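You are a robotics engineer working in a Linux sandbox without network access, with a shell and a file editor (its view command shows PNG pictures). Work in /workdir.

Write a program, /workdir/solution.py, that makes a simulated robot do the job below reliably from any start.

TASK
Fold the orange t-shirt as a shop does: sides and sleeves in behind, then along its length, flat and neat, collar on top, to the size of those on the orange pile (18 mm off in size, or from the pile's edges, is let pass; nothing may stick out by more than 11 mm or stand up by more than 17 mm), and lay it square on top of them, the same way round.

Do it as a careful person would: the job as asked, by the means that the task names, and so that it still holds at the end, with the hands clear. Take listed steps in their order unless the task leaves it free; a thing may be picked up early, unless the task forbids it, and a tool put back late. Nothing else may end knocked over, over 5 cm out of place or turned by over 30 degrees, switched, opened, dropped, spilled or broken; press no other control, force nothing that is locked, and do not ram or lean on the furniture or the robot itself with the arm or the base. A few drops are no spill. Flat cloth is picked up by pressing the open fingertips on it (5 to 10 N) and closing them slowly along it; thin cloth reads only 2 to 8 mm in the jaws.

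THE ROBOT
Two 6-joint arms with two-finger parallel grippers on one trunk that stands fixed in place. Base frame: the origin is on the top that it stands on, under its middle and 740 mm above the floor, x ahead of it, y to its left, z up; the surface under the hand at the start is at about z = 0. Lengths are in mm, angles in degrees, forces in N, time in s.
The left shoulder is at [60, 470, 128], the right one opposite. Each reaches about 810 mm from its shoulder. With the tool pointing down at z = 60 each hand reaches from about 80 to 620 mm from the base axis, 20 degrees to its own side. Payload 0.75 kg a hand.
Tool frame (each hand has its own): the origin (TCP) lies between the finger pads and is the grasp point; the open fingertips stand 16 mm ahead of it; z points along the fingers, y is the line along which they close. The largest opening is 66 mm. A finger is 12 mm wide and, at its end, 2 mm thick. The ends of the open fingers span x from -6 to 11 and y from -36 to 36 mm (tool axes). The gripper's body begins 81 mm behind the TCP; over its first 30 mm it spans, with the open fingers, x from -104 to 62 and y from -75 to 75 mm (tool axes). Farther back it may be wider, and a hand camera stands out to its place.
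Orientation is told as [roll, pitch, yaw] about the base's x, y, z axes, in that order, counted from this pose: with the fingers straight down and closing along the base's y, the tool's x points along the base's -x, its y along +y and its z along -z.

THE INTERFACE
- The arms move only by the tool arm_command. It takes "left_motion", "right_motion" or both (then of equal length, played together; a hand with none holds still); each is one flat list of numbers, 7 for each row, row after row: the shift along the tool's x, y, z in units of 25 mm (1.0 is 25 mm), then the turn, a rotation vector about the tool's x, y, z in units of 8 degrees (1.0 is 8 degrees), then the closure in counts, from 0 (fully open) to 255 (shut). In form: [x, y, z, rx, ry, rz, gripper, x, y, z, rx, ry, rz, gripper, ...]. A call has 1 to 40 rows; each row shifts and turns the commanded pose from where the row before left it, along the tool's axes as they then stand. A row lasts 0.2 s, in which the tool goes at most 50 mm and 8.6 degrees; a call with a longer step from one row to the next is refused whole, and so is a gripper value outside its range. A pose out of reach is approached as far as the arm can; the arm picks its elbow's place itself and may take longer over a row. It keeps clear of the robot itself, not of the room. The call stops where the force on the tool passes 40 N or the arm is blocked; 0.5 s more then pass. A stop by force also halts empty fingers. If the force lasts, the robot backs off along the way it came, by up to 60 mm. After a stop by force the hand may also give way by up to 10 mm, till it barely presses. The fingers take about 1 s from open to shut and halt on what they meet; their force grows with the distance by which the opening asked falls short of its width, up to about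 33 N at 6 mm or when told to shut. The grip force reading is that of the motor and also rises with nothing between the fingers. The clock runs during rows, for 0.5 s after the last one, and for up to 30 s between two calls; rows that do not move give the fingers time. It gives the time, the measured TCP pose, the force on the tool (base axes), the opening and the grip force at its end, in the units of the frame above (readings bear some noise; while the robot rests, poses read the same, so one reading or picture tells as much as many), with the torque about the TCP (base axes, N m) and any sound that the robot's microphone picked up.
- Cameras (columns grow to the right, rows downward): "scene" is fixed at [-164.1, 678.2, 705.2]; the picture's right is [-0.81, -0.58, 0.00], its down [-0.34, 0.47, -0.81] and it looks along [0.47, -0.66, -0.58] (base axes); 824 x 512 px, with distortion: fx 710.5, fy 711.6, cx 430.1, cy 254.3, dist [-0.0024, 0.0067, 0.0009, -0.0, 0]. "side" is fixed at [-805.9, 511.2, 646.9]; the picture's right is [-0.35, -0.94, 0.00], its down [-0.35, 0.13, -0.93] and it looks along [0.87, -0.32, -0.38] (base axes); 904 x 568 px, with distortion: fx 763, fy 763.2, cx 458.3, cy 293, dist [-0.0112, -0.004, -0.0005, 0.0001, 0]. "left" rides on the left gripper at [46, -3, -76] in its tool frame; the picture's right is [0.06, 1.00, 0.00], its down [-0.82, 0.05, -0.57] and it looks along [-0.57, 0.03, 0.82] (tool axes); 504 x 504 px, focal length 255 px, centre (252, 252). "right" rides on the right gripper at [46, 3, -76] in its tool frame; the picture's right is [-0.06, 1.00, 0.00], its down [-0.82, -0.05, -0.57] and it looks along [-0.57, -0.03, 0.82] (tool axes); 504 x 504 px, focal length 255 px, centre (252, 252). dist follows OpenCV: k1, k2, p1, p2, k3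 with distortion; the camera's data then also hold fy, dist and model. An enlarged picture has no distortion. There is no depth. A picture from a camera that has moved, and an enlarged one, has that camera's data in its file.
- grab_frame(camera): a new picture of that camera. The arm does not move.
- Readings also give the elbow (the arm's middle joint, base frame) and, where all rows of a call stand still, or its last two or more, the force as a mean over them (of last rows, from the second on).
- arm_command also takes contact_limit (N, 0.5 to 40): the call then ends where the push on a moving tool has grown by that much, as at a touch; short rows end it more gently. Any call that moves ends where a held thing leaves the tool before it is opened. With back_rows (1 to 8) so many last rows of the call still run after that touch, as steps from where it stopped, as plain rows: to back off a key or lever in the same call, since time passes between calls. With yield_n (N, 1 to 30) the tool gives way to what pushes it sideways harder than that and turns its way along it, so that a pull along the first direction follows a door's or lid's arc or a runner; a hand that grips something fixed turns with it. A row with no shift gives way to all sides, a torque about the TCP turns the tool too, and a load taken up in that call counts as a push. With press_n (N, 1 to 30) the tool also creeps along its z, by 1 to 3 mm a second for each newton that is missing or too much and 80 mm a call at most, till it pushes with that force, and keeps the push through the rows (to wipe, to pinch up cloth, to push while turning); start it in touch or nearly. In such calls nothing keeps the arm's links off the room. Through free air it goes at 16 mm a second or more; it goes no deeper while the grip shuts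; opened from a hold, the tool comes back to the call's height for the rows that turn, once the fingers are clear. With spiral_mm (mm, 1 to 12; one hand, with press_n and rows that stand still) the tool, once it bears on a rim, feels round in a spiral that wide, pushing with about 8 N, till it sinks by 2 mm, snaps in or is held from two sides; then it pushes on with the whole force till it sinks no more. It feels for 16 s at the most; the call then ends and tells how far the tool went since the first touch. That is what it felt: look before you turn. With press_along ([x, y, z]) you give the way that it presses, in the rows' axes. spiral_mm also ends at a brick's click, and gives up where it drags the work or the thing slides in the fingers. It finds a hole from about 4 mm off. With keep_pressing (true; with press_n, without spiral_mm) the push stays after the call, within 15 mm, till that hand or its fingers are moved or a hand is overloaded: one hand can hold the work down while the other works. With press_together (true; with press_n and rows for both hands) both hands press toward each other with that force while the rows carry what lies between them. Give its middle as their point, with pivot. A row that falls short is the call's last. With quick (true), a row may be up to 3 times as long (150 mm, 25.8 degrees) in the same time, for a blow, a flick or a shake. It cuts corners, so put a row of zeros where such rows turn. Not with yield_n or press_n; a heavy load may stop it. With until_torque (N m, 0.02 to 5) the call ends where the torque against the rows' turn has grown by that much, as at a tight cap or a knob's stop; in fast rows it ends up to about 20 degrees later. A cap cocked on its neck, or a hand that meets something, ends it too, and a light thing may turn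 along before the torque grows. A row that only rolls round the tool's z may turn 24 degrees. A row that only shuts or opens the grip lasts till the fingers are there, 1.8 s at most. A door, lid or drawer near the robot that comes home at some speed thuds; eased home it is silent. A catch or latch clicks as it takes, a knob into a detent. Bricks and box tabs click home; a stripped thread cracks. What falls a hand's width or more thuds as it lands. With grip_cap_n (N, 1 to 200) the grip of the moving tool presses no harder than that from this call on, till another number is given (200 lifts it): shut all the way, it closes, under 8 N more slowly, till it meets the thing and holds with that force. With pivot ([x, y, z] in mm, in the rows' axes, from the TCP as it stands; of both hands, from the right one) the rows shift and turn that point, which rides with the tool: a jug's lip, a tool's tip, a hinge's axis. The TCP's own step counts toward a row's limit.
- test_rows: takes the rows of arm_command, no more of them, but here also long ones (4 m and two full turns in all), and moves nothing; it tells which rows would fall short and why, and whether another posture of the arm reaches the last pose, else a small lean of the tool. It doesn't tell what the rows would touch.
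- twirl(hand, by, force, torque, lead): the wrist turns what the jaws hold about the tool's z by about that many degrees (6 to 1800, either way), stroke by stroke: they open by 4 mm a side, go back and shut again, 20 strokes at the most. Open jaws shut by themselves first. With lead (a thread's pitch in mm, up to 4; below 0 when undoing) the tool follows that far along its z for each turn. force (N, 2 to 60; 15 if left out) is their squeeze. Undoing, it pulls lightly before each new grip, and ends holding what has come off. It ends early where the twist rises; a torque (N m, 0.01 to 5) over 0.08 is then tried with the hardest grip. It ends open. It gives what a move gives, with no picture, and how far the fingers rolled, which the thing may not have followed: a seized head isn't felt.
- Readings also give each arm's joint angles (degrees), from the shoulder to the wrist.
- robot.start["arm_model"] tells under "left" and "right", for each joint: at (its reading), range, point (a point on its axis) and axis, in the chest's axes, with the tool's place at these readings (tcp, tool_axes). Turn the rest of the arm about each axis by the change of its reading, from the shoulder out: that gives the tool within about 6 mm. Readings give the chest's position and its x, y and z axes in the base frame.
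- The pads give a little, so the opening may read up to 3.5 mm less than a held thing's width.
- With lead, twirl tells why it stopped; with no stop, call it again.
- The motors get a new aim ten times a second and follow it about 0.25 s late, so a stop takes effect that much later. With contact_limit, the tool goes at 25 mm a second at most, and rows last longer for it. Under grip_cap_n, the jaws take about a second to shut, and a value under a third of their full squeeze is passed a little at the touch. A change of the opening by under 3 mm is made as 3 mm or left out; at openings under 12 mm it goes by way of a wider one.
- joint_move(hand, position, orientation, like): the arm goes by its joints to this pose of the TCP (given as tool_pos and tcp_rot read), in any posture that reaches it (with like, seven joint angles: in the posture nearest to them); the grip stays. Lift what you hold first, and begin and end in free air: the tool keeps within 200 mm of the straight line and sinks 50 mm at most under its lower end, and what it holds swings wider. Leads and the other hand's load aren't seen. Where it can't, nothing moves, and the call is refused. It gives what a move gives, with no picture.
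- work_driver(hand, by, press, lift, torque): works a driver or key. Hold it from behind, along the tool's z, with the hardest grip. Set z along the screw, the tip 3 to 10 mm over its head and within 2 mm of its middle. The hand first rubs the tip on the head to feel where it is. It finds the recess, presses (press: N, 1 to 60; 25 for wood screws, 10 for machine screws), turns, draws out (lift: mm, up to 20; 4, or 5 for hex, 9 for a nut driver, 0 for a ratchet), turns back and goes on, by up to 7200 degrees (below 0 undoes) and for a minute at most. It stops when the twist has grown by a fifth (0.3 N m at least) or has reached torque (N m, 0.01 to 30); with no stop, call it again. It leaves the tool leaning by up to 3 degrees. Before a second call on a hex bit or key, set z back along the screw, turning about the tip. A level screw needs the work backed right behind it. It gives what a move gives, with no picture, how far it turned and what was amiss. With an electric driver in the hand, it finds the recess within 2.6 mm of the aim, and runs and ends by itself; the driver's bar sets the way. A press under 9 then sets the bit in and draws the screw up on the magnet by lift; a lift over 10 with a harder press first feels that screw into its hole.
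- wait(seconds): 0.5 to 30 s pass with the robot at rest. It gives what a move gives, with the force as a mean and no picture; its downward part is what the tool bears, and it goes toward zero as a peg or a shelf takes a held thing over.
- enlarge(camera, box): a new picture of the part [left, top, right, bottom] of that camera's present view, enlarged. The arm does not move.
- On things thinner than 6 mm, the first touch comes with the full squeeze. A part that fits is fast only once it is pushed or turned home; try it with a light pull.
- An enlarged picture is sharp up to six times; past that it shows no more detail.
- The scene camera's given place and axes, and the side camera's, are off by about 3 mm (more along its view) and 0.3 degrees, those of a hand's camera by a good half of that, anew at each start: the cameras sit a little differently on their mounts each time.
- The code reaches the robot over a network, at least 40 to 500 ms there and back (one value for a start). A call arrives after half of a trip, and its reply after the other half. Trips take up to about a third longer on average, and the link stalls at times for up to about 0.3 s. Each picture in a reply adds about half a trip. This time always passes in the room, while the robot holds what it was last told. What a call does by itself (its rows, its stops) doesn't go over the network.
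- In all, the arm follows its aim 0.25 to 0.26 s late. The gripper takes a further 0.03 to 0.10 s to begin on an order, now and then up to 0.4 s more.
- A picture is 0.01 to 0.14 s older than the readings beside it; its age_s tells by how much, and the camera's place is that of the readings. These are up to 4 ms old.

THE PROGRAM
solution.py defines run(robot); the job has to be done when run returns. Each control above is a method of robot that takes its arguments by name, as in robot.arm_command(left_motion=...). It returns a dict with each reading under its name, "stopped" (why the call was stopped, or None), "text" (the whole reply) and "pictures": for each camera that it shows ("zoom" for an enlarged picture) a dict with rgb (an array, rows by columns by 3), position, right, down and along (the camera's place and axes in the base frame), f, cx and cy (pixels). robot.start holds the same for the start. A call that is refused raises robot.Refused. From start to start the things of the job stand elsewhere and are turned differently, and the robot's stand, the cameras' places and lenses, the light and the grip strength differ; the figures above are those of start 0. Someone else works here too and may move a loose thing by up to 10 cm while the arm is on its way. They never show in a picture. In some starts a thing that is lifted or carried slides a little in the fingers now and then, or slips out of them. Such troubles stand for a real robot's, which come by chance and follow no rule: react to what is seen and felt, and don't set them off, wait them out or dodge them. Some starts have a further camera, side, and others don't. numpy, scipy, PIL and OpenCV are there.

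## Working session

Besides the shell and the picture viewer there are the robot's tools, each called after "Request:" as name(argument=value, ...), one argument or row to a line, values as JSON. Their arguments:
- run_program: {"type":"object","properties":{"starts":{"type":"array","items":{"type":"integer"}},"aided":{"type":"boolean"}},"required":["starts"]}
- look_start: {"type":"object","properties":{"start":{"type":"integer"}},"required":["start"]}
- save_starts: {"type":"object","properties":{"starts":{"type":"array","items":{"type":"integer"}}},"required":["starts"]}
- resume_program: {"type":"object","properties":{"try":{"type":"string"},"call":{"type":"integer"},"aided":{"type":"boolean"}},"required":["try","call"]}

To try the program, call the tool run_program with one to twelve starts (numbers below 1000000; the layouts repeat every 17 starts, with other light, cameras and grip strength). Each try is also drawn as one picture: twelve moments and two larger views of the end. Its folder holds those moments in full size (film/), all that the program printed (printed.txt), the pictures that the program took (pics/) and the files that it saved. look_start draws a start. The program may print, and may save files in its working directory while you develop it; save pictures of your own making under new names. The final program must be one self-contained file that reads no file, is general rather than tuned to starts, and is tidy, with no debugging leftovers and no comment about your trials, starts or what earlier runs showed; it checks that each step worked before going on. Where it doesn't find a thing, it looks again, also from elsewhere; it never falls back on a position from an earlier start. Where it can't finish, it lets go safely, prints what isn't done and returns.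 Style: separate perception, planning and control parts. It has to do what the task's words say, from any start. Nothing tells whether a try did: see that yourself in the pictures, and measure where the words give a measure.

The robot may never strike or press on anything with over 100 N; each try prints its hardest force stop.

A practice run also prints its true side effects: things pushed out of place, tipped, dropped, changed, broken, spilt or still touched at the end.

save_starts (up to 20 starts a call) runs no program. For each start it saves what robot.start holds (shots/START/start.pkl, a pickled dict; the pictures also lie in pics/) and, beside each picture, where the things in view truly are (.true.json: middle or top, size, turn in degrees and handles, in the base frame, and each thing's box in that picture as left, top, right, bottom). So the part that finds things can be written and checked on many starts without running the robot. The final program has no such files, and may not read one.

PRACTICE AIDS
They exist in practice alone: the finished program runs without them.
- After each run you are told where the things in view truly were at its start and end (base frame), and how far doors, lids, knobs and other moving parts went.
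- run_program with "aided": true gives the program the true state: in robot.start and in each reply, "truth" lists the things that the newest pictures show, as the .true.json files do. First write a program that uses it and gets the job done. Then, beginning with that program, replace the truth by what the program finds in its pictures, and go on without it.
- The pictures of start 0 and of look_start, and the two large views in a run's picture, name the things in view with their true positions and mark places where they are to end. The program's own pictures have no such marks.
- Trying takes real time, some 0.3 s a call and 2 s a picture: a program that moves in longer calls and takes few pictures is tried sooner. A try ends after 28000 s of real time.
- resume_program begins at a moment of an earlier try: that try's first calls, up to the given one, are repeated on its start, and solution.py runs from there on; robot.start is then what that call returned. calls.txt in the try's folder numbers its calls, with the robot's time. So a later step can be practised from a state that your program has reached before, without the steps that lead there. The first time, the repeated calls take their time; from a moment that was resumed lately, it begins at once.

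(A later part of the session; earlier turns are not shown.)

View /tmp/a.png

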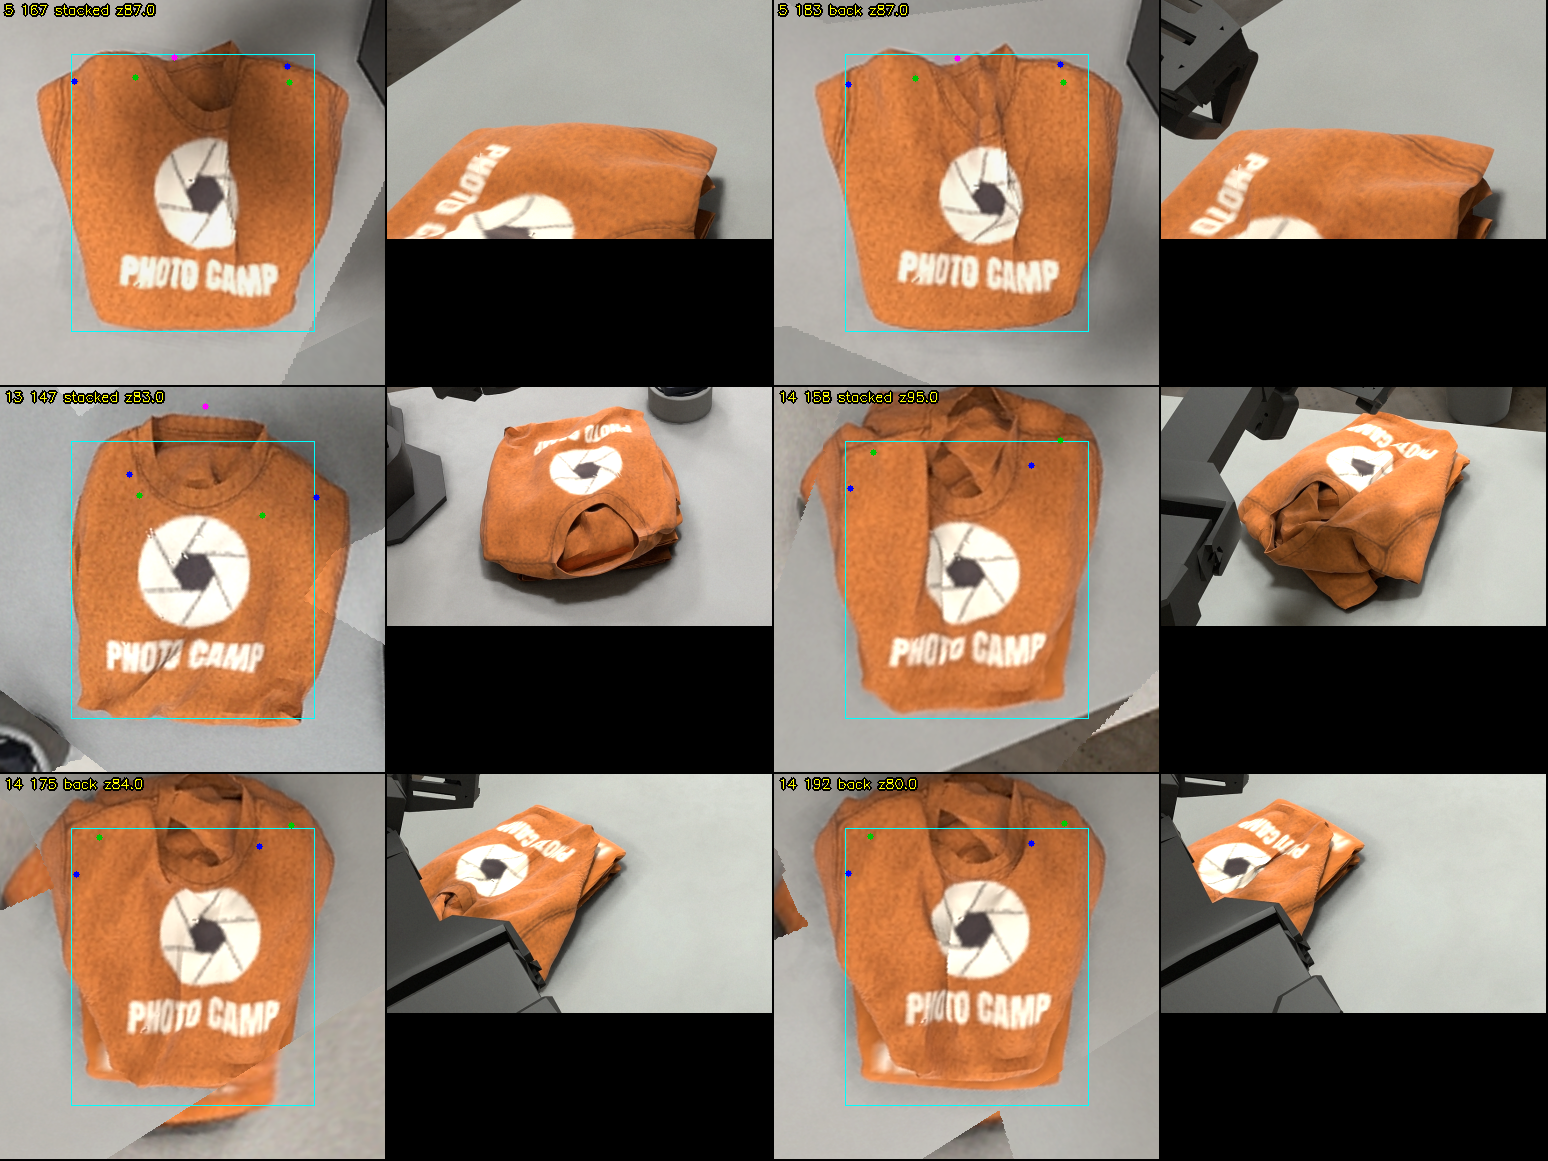

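```bash
cd /workdir; ls; wc -l src/*; cat src/80_job*
```

```text
dev
pics
runs
shots
solution.py
src
start0
    25 src/00_head.py
   190 src/10_geometry.py
   205 src/20_camera.py
    80 src/30_map.py
   135 src/35_pile.py
   197 src/40_shirt.py
    72 src/45_folded.py
   273 src/50_armplan.py
   129 src/52_routes.py
   289 src/55_site.py
    96 src/57_moves.py
   121 src/70_rig.py
   138 src/75_skills.py
   295 src/80_job.py
  2245 total


# =============================================================================
# The job
# =============================================================================

WHOLE_TABLE = at_height(np.mgrid[-20:800:80, -600:601:80].reshape(2, -1).T, 0.0)


class Job:
    """The steps of the job, each checked before the next."""

    def __init__(self, robot):
        self.rig = Rig(robot)
        self.hands = Handler(self.rig)
        self.reach = Reach()
        self.random = np.random.default_rng(1)
        self.pile = self.home = self.site = self.top = None
        self.missed = []                     # places where a pinch caught nothing

    # ----- looking -----

    def survey(self):
        """Calibrate, and find the table, the pile and the shirt."""
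        rig, used, views = self.rig, {hand: [] for hand in HANDS}, []
        fixed = [View(name, picture, rig.calibration) for name, picture in rig.robot.start["pictures"].items() if name not in HANDS]
        for _ in range(3):
            views += self.hands.look_at(WHOLE_TABLE, 3, used=used)
            cloth = cloth_in_view(views)[0]
            if len(cloth) < 100:
                continue
            close = self.hands.look_at(spots_around(cloth, 25.0, 30.0, 35.0), 3, used=used)
            views += close
            agreement = calibrate(rig.calibration, views[-14:] + fixed)
            trace("calib", 100 * agreement); rig.robot.extra['cal'] = rig.calibration.values
            pile = find_pile(views[-12:]) if agreement > 0.5 else None
            if pile is not None:
                self.pile = self.home = pile.regular()
                self.site = Site(find_table(views), self.pile, self.reach)
                self.top = TopView(close, pile=self.pile)
                trace("pile", pile.centre, bearing(pile.ahead), pile.length, pile.width, pile.height); rig.robot.extra['pile'] = vars(self.pile)
                return
        raise Trouble("the shirt and the pile were not found")

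    def inspect(self, places, tag, z=3.0):
        """Look at the shirt, which should be at these places, till all its outline is seen."""
        used = {hand: [] for hand in HANDS}
        views = self.hands.look_at(spots_around(places, 70.0, 0.0, 55.0), 2, used=used)
        for _ in range(3):
            self.top = TopView(views, z=z, pile=self.pile)
            unseen = self.top.unseen_rim(self.pile) if self.top.mask.sum() > 2000 else WHOLE_TABLE
            if len(unseen) < 40:
                break
            views += self.hands.look_at(spots_around(unseen, 130.0), 1, used=used)
        trace("inspect", tag, len(views)); truth(); DEV_zoom(self, tag)
        if self.top.mask.sum() < 2000:
            raise Trouble("the shirt isn't seen")

    def locate_pile(self, near, height=40.0, rounds=2):
        """Look at the pile, which should be near a place; returns it as measured."""
        used, views = {hand: [] for hand in HANDS}, []
        for margin in (150.0, 200.0, 280.0):
            views += self.hands.look_at(spots_around([near], margin, height), rounds, used=used)
            pile = measure_pile(views, near, height)
            if pile is not None:
                self.pile = pile.regular()
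                trace("pileat", pile.centre, bearing(pile.ahead), pile.length, pile.width, pile.height, len(views)); truth()
                return pile
        raise Trouble("the pile isn't seen")

    def recover(self, trouble, places):
        """Put down what is held after a step has failed, and look at the shirt anew."""
        trace("trouble", trouble)
        tips = [self.rig.tip(hand) for hand in self.hands.holding]
        self.missed += [self.rig.tip(hand) for hand in self.hands.holding if self.rig.gap(hand) < 0.8 and self.rig.tip(hand)[2] < 30.0]
        self.hands.put_down(MIDDLE)
        self.inspect(places if all(tip[2] < 60.0 for tip in tips) else spots_around([MIDDLE], 250.0), "trouble")

    def cloth_places(self):
        return self.top.grid.points()[self.top.mask][::150]

    def doubt(self, points):
        """A cost for pinching again where a pinch has caught nothing."""
        return 12.0 * sum(norm(points - place).min() < 35.0 for place in self.missed)

    # ----- spreading -----

    def tip_pinch(self, top, place, pointing):
        closing = bearing(pointing) + 90.0
        return Pinch(fingers_fit(top, place - 14.0 * pointing, closing, OPENING), closing, 90.0)

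    def pinch_alone(self, hand, top, pinch):
        options = pinch.options(hand)
        if not options:
            raise Trouble("the cloth is out of reach")
        _, tilt, spin = (part[0] for part in options[0])
        point = fingers_fit(top, pinch.point[:2], spin + 90.0, OPENING, 24.0)
        axes = leaned(tilt, spin)
        self.hands.pinch({hand: (point - TIP * axes[:, 2], axes)})

    def pinch_a_corner(self):
        """Pinch a corner of the heap that stands well out; returns the hand that has it."""
        outline = Outline.of(self.top)
        sharp, pointing = outline.sharpness()
        score = 0.5 * sharp + norm(outline.points - outline.points.mean(0)) - 1000 * ~outline.real
        options = []
        for k in np.nonzero(score == ndimage.maximum_filter1d(score, 15, mode="wrap"))[0]:
            pinch = self.tip_pinch(self.top, outline.points[k], pointing[k])
            cost = 15 * self.site.crowding(pinch.point[None], 45.0, 25.0) + 10 * self.doubt(pinch.point[None]) + self.random.uniform(0, 25)
            options += [(score[k] - cost - 6 * pinch.cost(hand), hand, pinch) for hand in HANDS]
        _, hand, pinch = max(options, key=lambda option: option[0])
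        self.pinch_alone(hand, self.top, pinch)
        return hand

    def draw_out(self, hand):
        """Let the cloth hang from one hand, draw it out on the table and pinch its far end with the other."""
        line = self.site.for_drawing_out(hand)
        tip, start = self.hands.start_of(hand)
        end = at_height(line.point(490.0, 0.0), 75.0)
        routes, _ = laying_routes({hand: tip}, {hand: end}, line.ahead, 555.0, run_up=-65.0)
        turns = ease(np.linspace(0, 1.6, len(routes[hand]))) * wrap(bearing(end - SHOULDER[hand]) - start[1]) * 0.7
        paths, cost = plan_carry(routes, {hand: start}, turns)
        trace("draw", hand, line.centre, bearing(line.ahead), cost)
        self.hands.carry(paths, speed=48.0)
        other = OTHER[hand]
        views = self.hands.look_at(spots_around(line.point(np.arange(0, 200, 40.0), 0.0), 90.0), hands=[other])
        top = TopView(views, pile=self.pile); trace("tail", len(views)); truth()
        if top.mask.sum() < 500:
            raise Trouble("the cloth's end isn't seen")
        outline = Outline.of(top)
        sharp, pointing = outline.sharpness()
        k = (norm(outline.points - self.rig.tip(hand)[:2]) + 0.15 * sharp - 1000 * ~outline.real).argmax()
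        self.pinch_alone(other, top, self.tip_pinch(top, outline.points[k], pointing[k]))
        return norm(self.rig.tip("left") - self.rig.tip("right"))

    def shake_out(self):
        """Find two far corners of the cloth by letting it hang, and lay it out by them."""
        hand = self.pinch_a_corner()
        span = self.draw_out(hand)
        for count in range(3):
            trace("span", span)
            if span > (V['span0'] if count == 0 else V['span1']):
                break
            self.hands.let_go([hand])
            self.rig.travel({hand: parked(hand)})
            hand = OTHER[hand]
            span = self.draw_out(hand)
        tips, starts = ({hand: self.hands.start_of(hand)[k] for hand in HANDS} for k in (0, 1))
        frame = self.site.for_shaking_out(span)
        across = left_of(frame.ahead) * np.sign(frame.ahead[0]) * (span / 2 + TAUT)
        ends = {hand: self.site.above(frame.centre + SIDE[hand] * across, 10.0) for hand in HANDS}
        routes, turns = laying_routes(tips, ends, frame.ahead, 360.0, 25.0)
        paths, cost = plan_carry(routes, starts, turns)
        trace("shake", span, frame.centre, bearing(frame.ahead), cost)
        self.hands.carry(paths, speed=45.0)
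        self.hands.let_go()
        self.inspect(np.vstack([frame.point(-depth, np.linspace(-1, 1, 9) * (span / 2 - 0.4 * depth)) for depth in (0, 100, 200, 300)]), "shake")

    def lay_out(self, grasps, tried):
        """Lay the shirt out by the best of these grasps that hasn't been tried too often; returns whether one was feasible."""
        options = []
        for grasp, hand in itertools.product(grasps, HANDS):
            goal, cost = self.site.placements.best(self.site.laying_cost(grasp.hold, hand))
            cost += self.site.grasp_cost(grasp, hand) + self.doubt(grasp.points) + 45.0 * (grasp.hold is BY_SLEEVES) + 2.0 * (not grasp.face_up)
            if sum(done.hold is grasp.hold for done in tried) < (3 if grasp.hold is BY_HEM else 2):
                options.append((cost, grasp, hand, goal))
        trace("options", [(round(min(o[0], 999)), o[1].hold is BY_HEM, o[2][0]) for o in options])
        for cost, grasp, hand, goal in sorted(options, key=lambda option: option[0])[:4]:
            paths = plan_lay_in_frame(grasp, hand, goal) if cost < 120.0 else None
            if paths:
                kind = 'hem' if grasp.hold is BY_HEM else 'sleeve'
                trace("lay", kind, hand, grasp.points, goal.centre, bearing(goal.ahead))
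                tried.append(grasp)
                self.hands.lay(paths, kind, grasp.hold.way @ goal.axes())
                self.inspect(goal.point(*np.vstack([PATTERN.points[::10], 0.5 * PATTERN.points[::20]]).T), kind)
                return True
        return False

    # ----- folding -----

    def fold_first_side(self, strip):
        """Fold one side of the flat shirt in behind; returns the strip to expect and that side, or None if the arms can't."""
        site, options = self.site, []
        grasps = [side_grasp(self.top, strip, side, V['first_allow']) for side in (1, -1)]
        for grasp, hand in itertools.product(grasps, HANDS):
            cost = site.grasp_cost(grasp, hand) + self.doubt(grasp.points)
            goal, laying = site.placements.best(site.laying_cost(grasp.hold, hand))
            options.append((cost + laying + V['relay'], grasp, hand, replace(goal, width=strip.width)))
            options.append((cost + site.tucking_cost(grasp.hold, hand)[site.placements.nearest(strip)], grasp, hand, strip))
        trace("first options", [(round(min(o[0], 999)), int(o[1].hold.way[1]), o[2][0], o[3] is strip) for o in options])
        for cost, grasp, hand, goal in sorted(options, key=lambda option: option[0])[:3]:
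            if cost < 80.0:
                paths = plan_tuck(grasp, hand, strip) if goal is strip else plan_lay_in_frame(grasp, hand, goal)
                if paths:
                    trace("first", goal is strip, hand, grasp.hold.way[1], grasp.points, goal.centre, bearing(goal.ahead))
                    self.hands.lay(paths, 'side', grasp.hold.way @ goal.axes())
                    self.inspect(goal.point(*PATTERN.points[::10].T), "first", 6.0)
                    return goal, int(grasp.hold.way[1])
        return None

    def fold_second_side(self, expected, done):
        """Fold the other side in behind, parallel to the first; returns the strip, or None if a fold is amiss."""
        for _ in range(3):
            strip = measure_half_folded(self.top, expected, done, PACKET_WIDTH)
            if strip is None:
                return None
            grasp = side_grasp(self.top, strip, -done, V['second_allow'])
            hands = sorted(HANDS, key=lambda hand: self.site.grasp_cost(grasp, hand))
            paths = plan_tuck(grasp, hands[0], strip) or plan_tuck(grasp, hands[1], strip)
            if paths is None:
                return None
            try:
                trace("second", hands[0], grasp.points, strip.centre, bearing(strip.ahead))
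                self.hands.lay(paths, 'side', grasp.hold.way @ strip.axes())
            except Trouble as trouble:
                self.recover(trouble, strip.point(*PATTERN.points[::10].T))
                continue
            self.inspect(strip.covering(), "strip", 9.0)
            return measure_strip(self.top, strip)
        return None

    def make_strip(self):
        """Spread the shirt and fold both its sides in behind; returns the strip that is left."""
        tried, folds = [], 0
        while self.rig.reading["time_s"] < V['time']:
            try:
                seen = Sighting(self.top, bool(tried) and tried[-1].face_up)
                trace("seen", "collar" * bool(seen.collar), "hem" * bool(seen.hem), seen.hem and seen.hem.width, "up" * seen.face_up, "flat" * seen.flat)
                folded = self.fold_first_side(strip_to_be(seen)) if seen.flat and seen.face_up and folds < 3 else None
                if folded:
                    folds += 1
                    strip = self.fold_second_side(*folded)
                    if strip is not None:
                        return strip
                elif not self.lay_out(spreading_grasps(seen), tried):
                    tried, folds = [], 0
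                    self.shake_out()
            except Trouble as trouble:
                self.recover(trouble, self.cloth_places())
        raise Trouble("the shirt could not be spread and folded")

    # ----- stacking -----

    def fetch_pile(self, strip):
        """Slide the pile to where both hands reach over it."""
        self.locate_pile(self.pile.centre)
        if self.pile.offset_from(self.home)[0] > 45.0:
            self.home = self.pile
        site = Site(self.site.table, self.pile, self.reach)
        goal = site.staging(replace(strip, length=strip.length + 20.0, width=strip.width + 20.0))
        for _ in range(3):
            plan = plan_drag(self.pile, goal, PILE_HEIGHT - 1.0) if self.pile.offset_from(goal)[0] > 25.0 else None
            if plan is None:
                return
            self.hands.drag(*plan)
            self.locate_pile(goal.centre)

    def return_pile(self):
        """Bring the pile back to where it was."""
        way_home = WayHome(self.site, self.home)
        for _ in range(6):
            if self.pile.offset_from(self.home)[0] < 24.0:
                break
            push = plan_push(way_home, self.pile) if V['back'] == 'push' else None
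            drag = None if push else plan_drag(self.pile, self.home, V['drag_z'])
            if push:
                self.hands.push(*push[:2])
            elif drag:
                self.hands.drag(*drag)
            else:
                break
            self.locate_pile(push[2] if push else self.home.centre, LOADED_HEIGHT); DEV_look(self, 'back')
        distance, angle = self.pile.offset_from(self.home)
        trace("home", distance, angle)

    def stack(self, strip):
        """Fold the strip along its length as it is laid on the pile."""
        grasp = waist_grasp(self.top, strip)
        paths = plan_stacking(grasp, self.site.on_left, strip, self.pile)
        if paths is None:
            raise Trouble("the hands can't carry the shirt to the pile")
        trace("stack", grasp.points, strip.centre, bearing(strip.ahead), self.pile.centre, bearing(self.pile.ahead))
        self.hands.lay(paths, 'waist', -self.pile.ahead)
        before = self.pile
        seen = self.locate_pile(self.pile.centre, LOADED_HEIGHT); DEV_look(self, 'stacked')
        trace("stacked", before.local(seen.centre), seen.offset_from(before)[1], seen.length, seen.width, seen.height)

    def run(self):
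        self.survey()
        strip = self.make_strip()
        self.fetch_pile(strip)
        self.stack(strip)
        DEV_more(self)
        self.return_pile()
        self.rig.travel({hand: parked(hand) for hand in HANDS})
```

```bash
cd /workdir; cat src/75_skills* ; cat dev/e6.py
```

```text
class Handler:
    """What the hands can do with cloth: look at it, pinch it, carry it and let it go."""
    HOVER = 18.0
    PINCH_PRESS, FIRM_PRESS = (5.0, 17.0), (8.0, 18.0)       # the least and the most force, as the motors tell it

    def __init__(self, rig):
        self.rig = rig
        self.lookouts = Lookouts(rig.calibration)
        self.holding = set()

    def look_at(self, points, rounds=1, hands=HANDS, used=None):
        """Pictures of these points, from places that differ."""
        rig, seen, views = self.rig, np.zeros(len(points)), []
        used = {hand: [] for hand in hands} if used is None else used
        for _ in range(rounds):
            goals = {}
            for hand in hands:
                joints, seen = self.lookouts.choose(hand, points, seen, rig.joints(hand), used[hand])
                used[hand].append(joints)
                goals[hand] = forward(hand, joints)
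            rig.travel(goals, closure={hand: OPEN for hand in hands}, rest=1)
            views += [rig.look(hand) for hand in hands]
        return views

    def start_of(self, hand):
        """A hand's fingertips, and its tilt and spin, from which its next path begins."""
        tcp, axes = self.rig.target(hand)
        return tcp + TIP * axes[:, 2], tilt_and_spin(axes)

    def aim_error(self, hand, pose):
        return pose[0] + TIP * pose[1][:, 2] - self.rig.tip(hand)

    def press(self, poses, opening, limits):
        """Set the open fingertips down on the cloth in these poses, and press."""
        rig = self.rig
        goals = {hand: (tcp + 55.0 * UP, axes) for hand, (tcp, axes) in poses.items()}
        for hand in set(HANDS) - set(poses) - self.holding:
            goals[hand] = parked(hand)
        rig.travel(goals, closure={hand: closure_for(opening) for hand in poses})
        rig.follow({hand: straight_path(rig.target(hand), (tcp + self.HOVER * UP, axes)) for hand, (tcp, axes) in poses.items()},
                   speed=25.0)
        unloaded = {hand: rig.lift(hand) for hand in poses}
        rig.shift({hand: self.aim_error(hand, pose) + pressing_offset(hand, *pose) for hand, pose in poses.items()}, speed=10.0)
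        for _ in range(4):
            force = {hand: rig.lift(hand) - unloaded[hand] for hand in poses}
            amends = {hand: np.clip((force[hand] - np.mean(limits)) / 2.5, -3.5, 6.0) * UP
                      for hand in poses if not limits[0] < force[hand] < limits[1]}
            if not amends:
                break
            rig.shift(amends, speed=10.0, rest=1)
        return force

    def drag(self, hand, path):
        """Slide the pile along under the open fingertips."""
        self.press({hand: (path.tcp[0], path.axes[0])}, FULL_OPENING, self.FIRM_PRESS)
        depth = self.rig.target(hand)[0][2] - path.tcp[0, 2]
        self.rig.follow({hand: Path(path.tcp + depth * UP, path.axes)}, speed=24.0, turning=6.0, press_n=8.0)
        trace("dragged", self.aim_error(hand, (path.tcp[-1], path.axes[-1])), self.rig.lift(hand))
        self.rig.shift({hand: 60.0 * UP}, speed=25.0)

    def push(self, hand, path):
        """Push the pile along by its foot, with the open fingertips just above the table."""
        rig, start = self.rig, (path.tcp[0], path.axes[0])
        rig.travel({hand: (start[0] + 85.0 * UP, start[1]), OTHER[hand]: parked(OTHER[hand])}, closure={hand: OPEN})
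        rig.follow({hand: straight_path(rig.target(hand), (start[0] + 6.0 * UP, start[1]))}, speed=25.0)
        sag = (self.aim_error(hand, start) + 6.0 * UP) * UP
        rig.follow({hand: straight_path(rig.target(hand)) + Path(path.tcp + sag, path.axes)}, speed=22.0, turning=6.0)
        trace("pushed", sag, self.aim_error(hand, (path.tcp[-1], path.axes[-1])))
        tcp, axes = rig.target(hand)
        back = tcp - 22.0 * unit(axes[:, 2] * [1, 1, 0]) + 10.0 * UP
        rig.follow({hand: straight_path((tcp, axes), (back, axes), (back + 85.0 * UP, axes))}, speed=25.0)

    def pinch(self, poses):
        """Pinch up the cloth in these poses; raises Trouble if a hand stays empty."""
        force = self.press(poses, OPENING, self.PINCH_PRESS)
        self.rig.fingers({hand: SHUT for hand in poses})
        self.holding |= set(poses)
        trace("pinched", *[x for h in poses for x in (h, self.aim_error(h, poses[h]), self.rig.gap(h), tilt_and_spin(poses[h][1])[0], force[h])])
        self.check_hold()

    def check_hold(self):
        empty = {hand for hand in self.holding if self.rig.gap(hand) < 0.8}
        if empty:
            raise Trouble("the %s hand holds no cloth" % min(empty))

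    def carry(self, paths, speed=40.0):
        done = self.rig.follow(paths, speed=speed)
        self.check_hold()
        if not done:
            raise Trouble("the arms were stopped on their way")

    def lay(self, paths, kind, way):
        """Pinch the cloth at the start of these paths, carry it along them and let it go at their end."""
        self.pinch({hand: (path.tcp[0], path.axes[0]) for hand, path in paths.items()})
        self.carry(paths, V[kind + '_speed'])
        if kind in ('side', 'waist'):
            self.rig.shift({hand: self.aim_error(hand, (path.tcp[-1], path.axes[-1])) - V[kind + '_sink'] * UP for hand, path in paths.items()},
                           speed=10.0, rest=1)
        trace("placed", *[x for h, p in paths.items() for x in (h, self.rig.tip(h), self.aim_error(h, (p.tcp[-1], p.axes[-1])), tilt_and_spin(p.axes[-1])[0], self.rig.lift(h))])
        self.let_go(stroke=way * V[kind + '_stroke'], opening=V[kind + '_open'])

    def let_go(self, hands=None, stroke=np.zeros(2), opening=OPENING + 3.0):
        """Open the fingers, draw them off the cloth along a vector, and rise."""
        hands = list(self.holding if hands is None else hands)
        if hands:
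            self.rig.fingers({hand: closure_for(opening) for hand in hands}, rows=3)
            self.holding -= set(hands)
            paths = {}
            for hand in hands:
                tip, (tilt, spin) = self.start_of(hand)
                route = tip + at_height(np.outer([0.0, 0.5, 1.0, 1.0, 1.0], stroke), np.array([0.0, 1.0, 3.0, 35.0, 70.0]))
                paths[hand] = carry_path(hand, route, spin, tilt, wish=tilt)[0]
            self.rig.follow(paths, speed=25.0)

    def put_down(self, place):
        """Lower whatever the hands still hold towards a free place, and let it go."""
        for hand in sorted(self.holding, key=self.rig.gap):
            tip, (tilt, spin) = self.start_of(hand)
            if tip[2] > 110.0 and self.rig.gap(hand) >= 0.8:
                end = at_height(place + [0.0, SIDE[hand] * 110.0], 70.0)
                self.rig.follow({hand: carry_path(hand, np.linspace(tip, end, 15), spin, tilt)[0]}, speed=35.0)
            self.let_go([hand])
            if tip[2] > 110.0:
                self.rig.travel({hand: parked(hand)})


def pressing_offset(hand, tcp, axes):
    """Where to aim from a place on the table so that the soft arm, which slides outward, presses on that place."""
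    lean = np.sqrt(max(1 - axes[2, 2] ** 2, 0.0))
    touch = 1.6 + lean * (11.0 if axes[2, 0] < 0 else 6.0)
    return at_height(-2.5 * unit((tcp - SHOULDER[hand])[:2]), touch - 3.5)


def parked(hand):
    """A pose on the hand's own side, out of the other one's way."""
    return np.array([330.0, SIDE[hand] * 450.0, 260.0]), TOOL_DOWN

BASE=dict(flat_hem=300.,time=340.,span0=505.,span1=472.,clear=30.,relay=3.,disc_tol=45.,stray_tol=25.,width_tol=50.,length_tol=55.,first_allow=7.,second_allow=7.,push_cap=2.,back='drag',drag_z=54.,shoulder_in=17.,hem_in=12.,
          tuck_in=160.,tuck_up=165.,tuck_out=0.,waist=-5.,waist_w=58.,waist_end=15.,peel=0.8,
          sleeve_taut=4.,sleeve_z=12.,sleeve_run=60.,sleeve_lean=0.,sleeve_speed=45.,sleeve_stroke=0.,sleeve_open=36.,
          hem_taut=4.,hem_z=12.,hem_run=60.,hem_lean=30.,hem_speed=45.,hem_stroke=20.,hem_open=30.,
          side_taut=4.,side_z=14.,side_run=45.,side_lean=0.,side_speed=40.,side_stroke=0.,side_open=30.,side_sink=0.,
          waist_taut=2.,waist_z=22.,waist_run=40.,waist_lean=0.,waist_speed=36.,waist_stroke=0.,waist_open=30.,waist_sink=0.)
def DEV_zoom(job,tag,centre=None,half=300.):
    if tag not in('first','strip','stacked','back'): return
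    rig=job.rig
    if centre is None: P=job.top.grid.points()[job.top.mask]; centre=(P.min(0)+P.max(0))/2
    for name,pic in rig.robot.start['pictures'].items():
        if name in HANDS: continue
        v=View(name,pic,rig.calibration); px=v.project(np.vstack([at_height(centre+heading(np.arange(0,360,30.))*half,z) for z in(0.,70.)])); H,W=v.rgb.shape[:2]
        lo,hi=np.maximum(px.min(0),0),np.minimum(px.max(0),[W,H])
        if (hi-lo>40).all():
            try: rig.zoom(name,[*lo,*hi])
            except Exception as e: trace('zoom refused',e)
    trace('zoomed',tag); truth()
def DEV_look(job,tag): DEV_zoom(job,tag,job.pile.centre,185.)
def DEV_more(job): pass
def experiment(rec):
    global trace, truth, V
    trace=rec.note
    def truth():
        for t in rec.truth or []:
            if t['name']=='orange t-shirt': rec.note('truth',np.array(t['own_corners']+[t['neck']]),100*t['lies_open'],t['top_z'])
            elif t['name'].startswith('folded'): rec.note('ptruth',np.array(t['centre']),t['yaw']+90)
    key=round(float(np.sum(np.array(rec.start['pictures']['scene']['position'])*[1,7,31])),1)
    V={**BASE,**VARIANTS.get(key,{})}; trace(VARIANTS.get(key))
    job=Job(rec)
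    try: job.run()
    except Trouble as t: trace('gave up',t); print('gave up',t); job.hands.put_down(MIDDLE)
```

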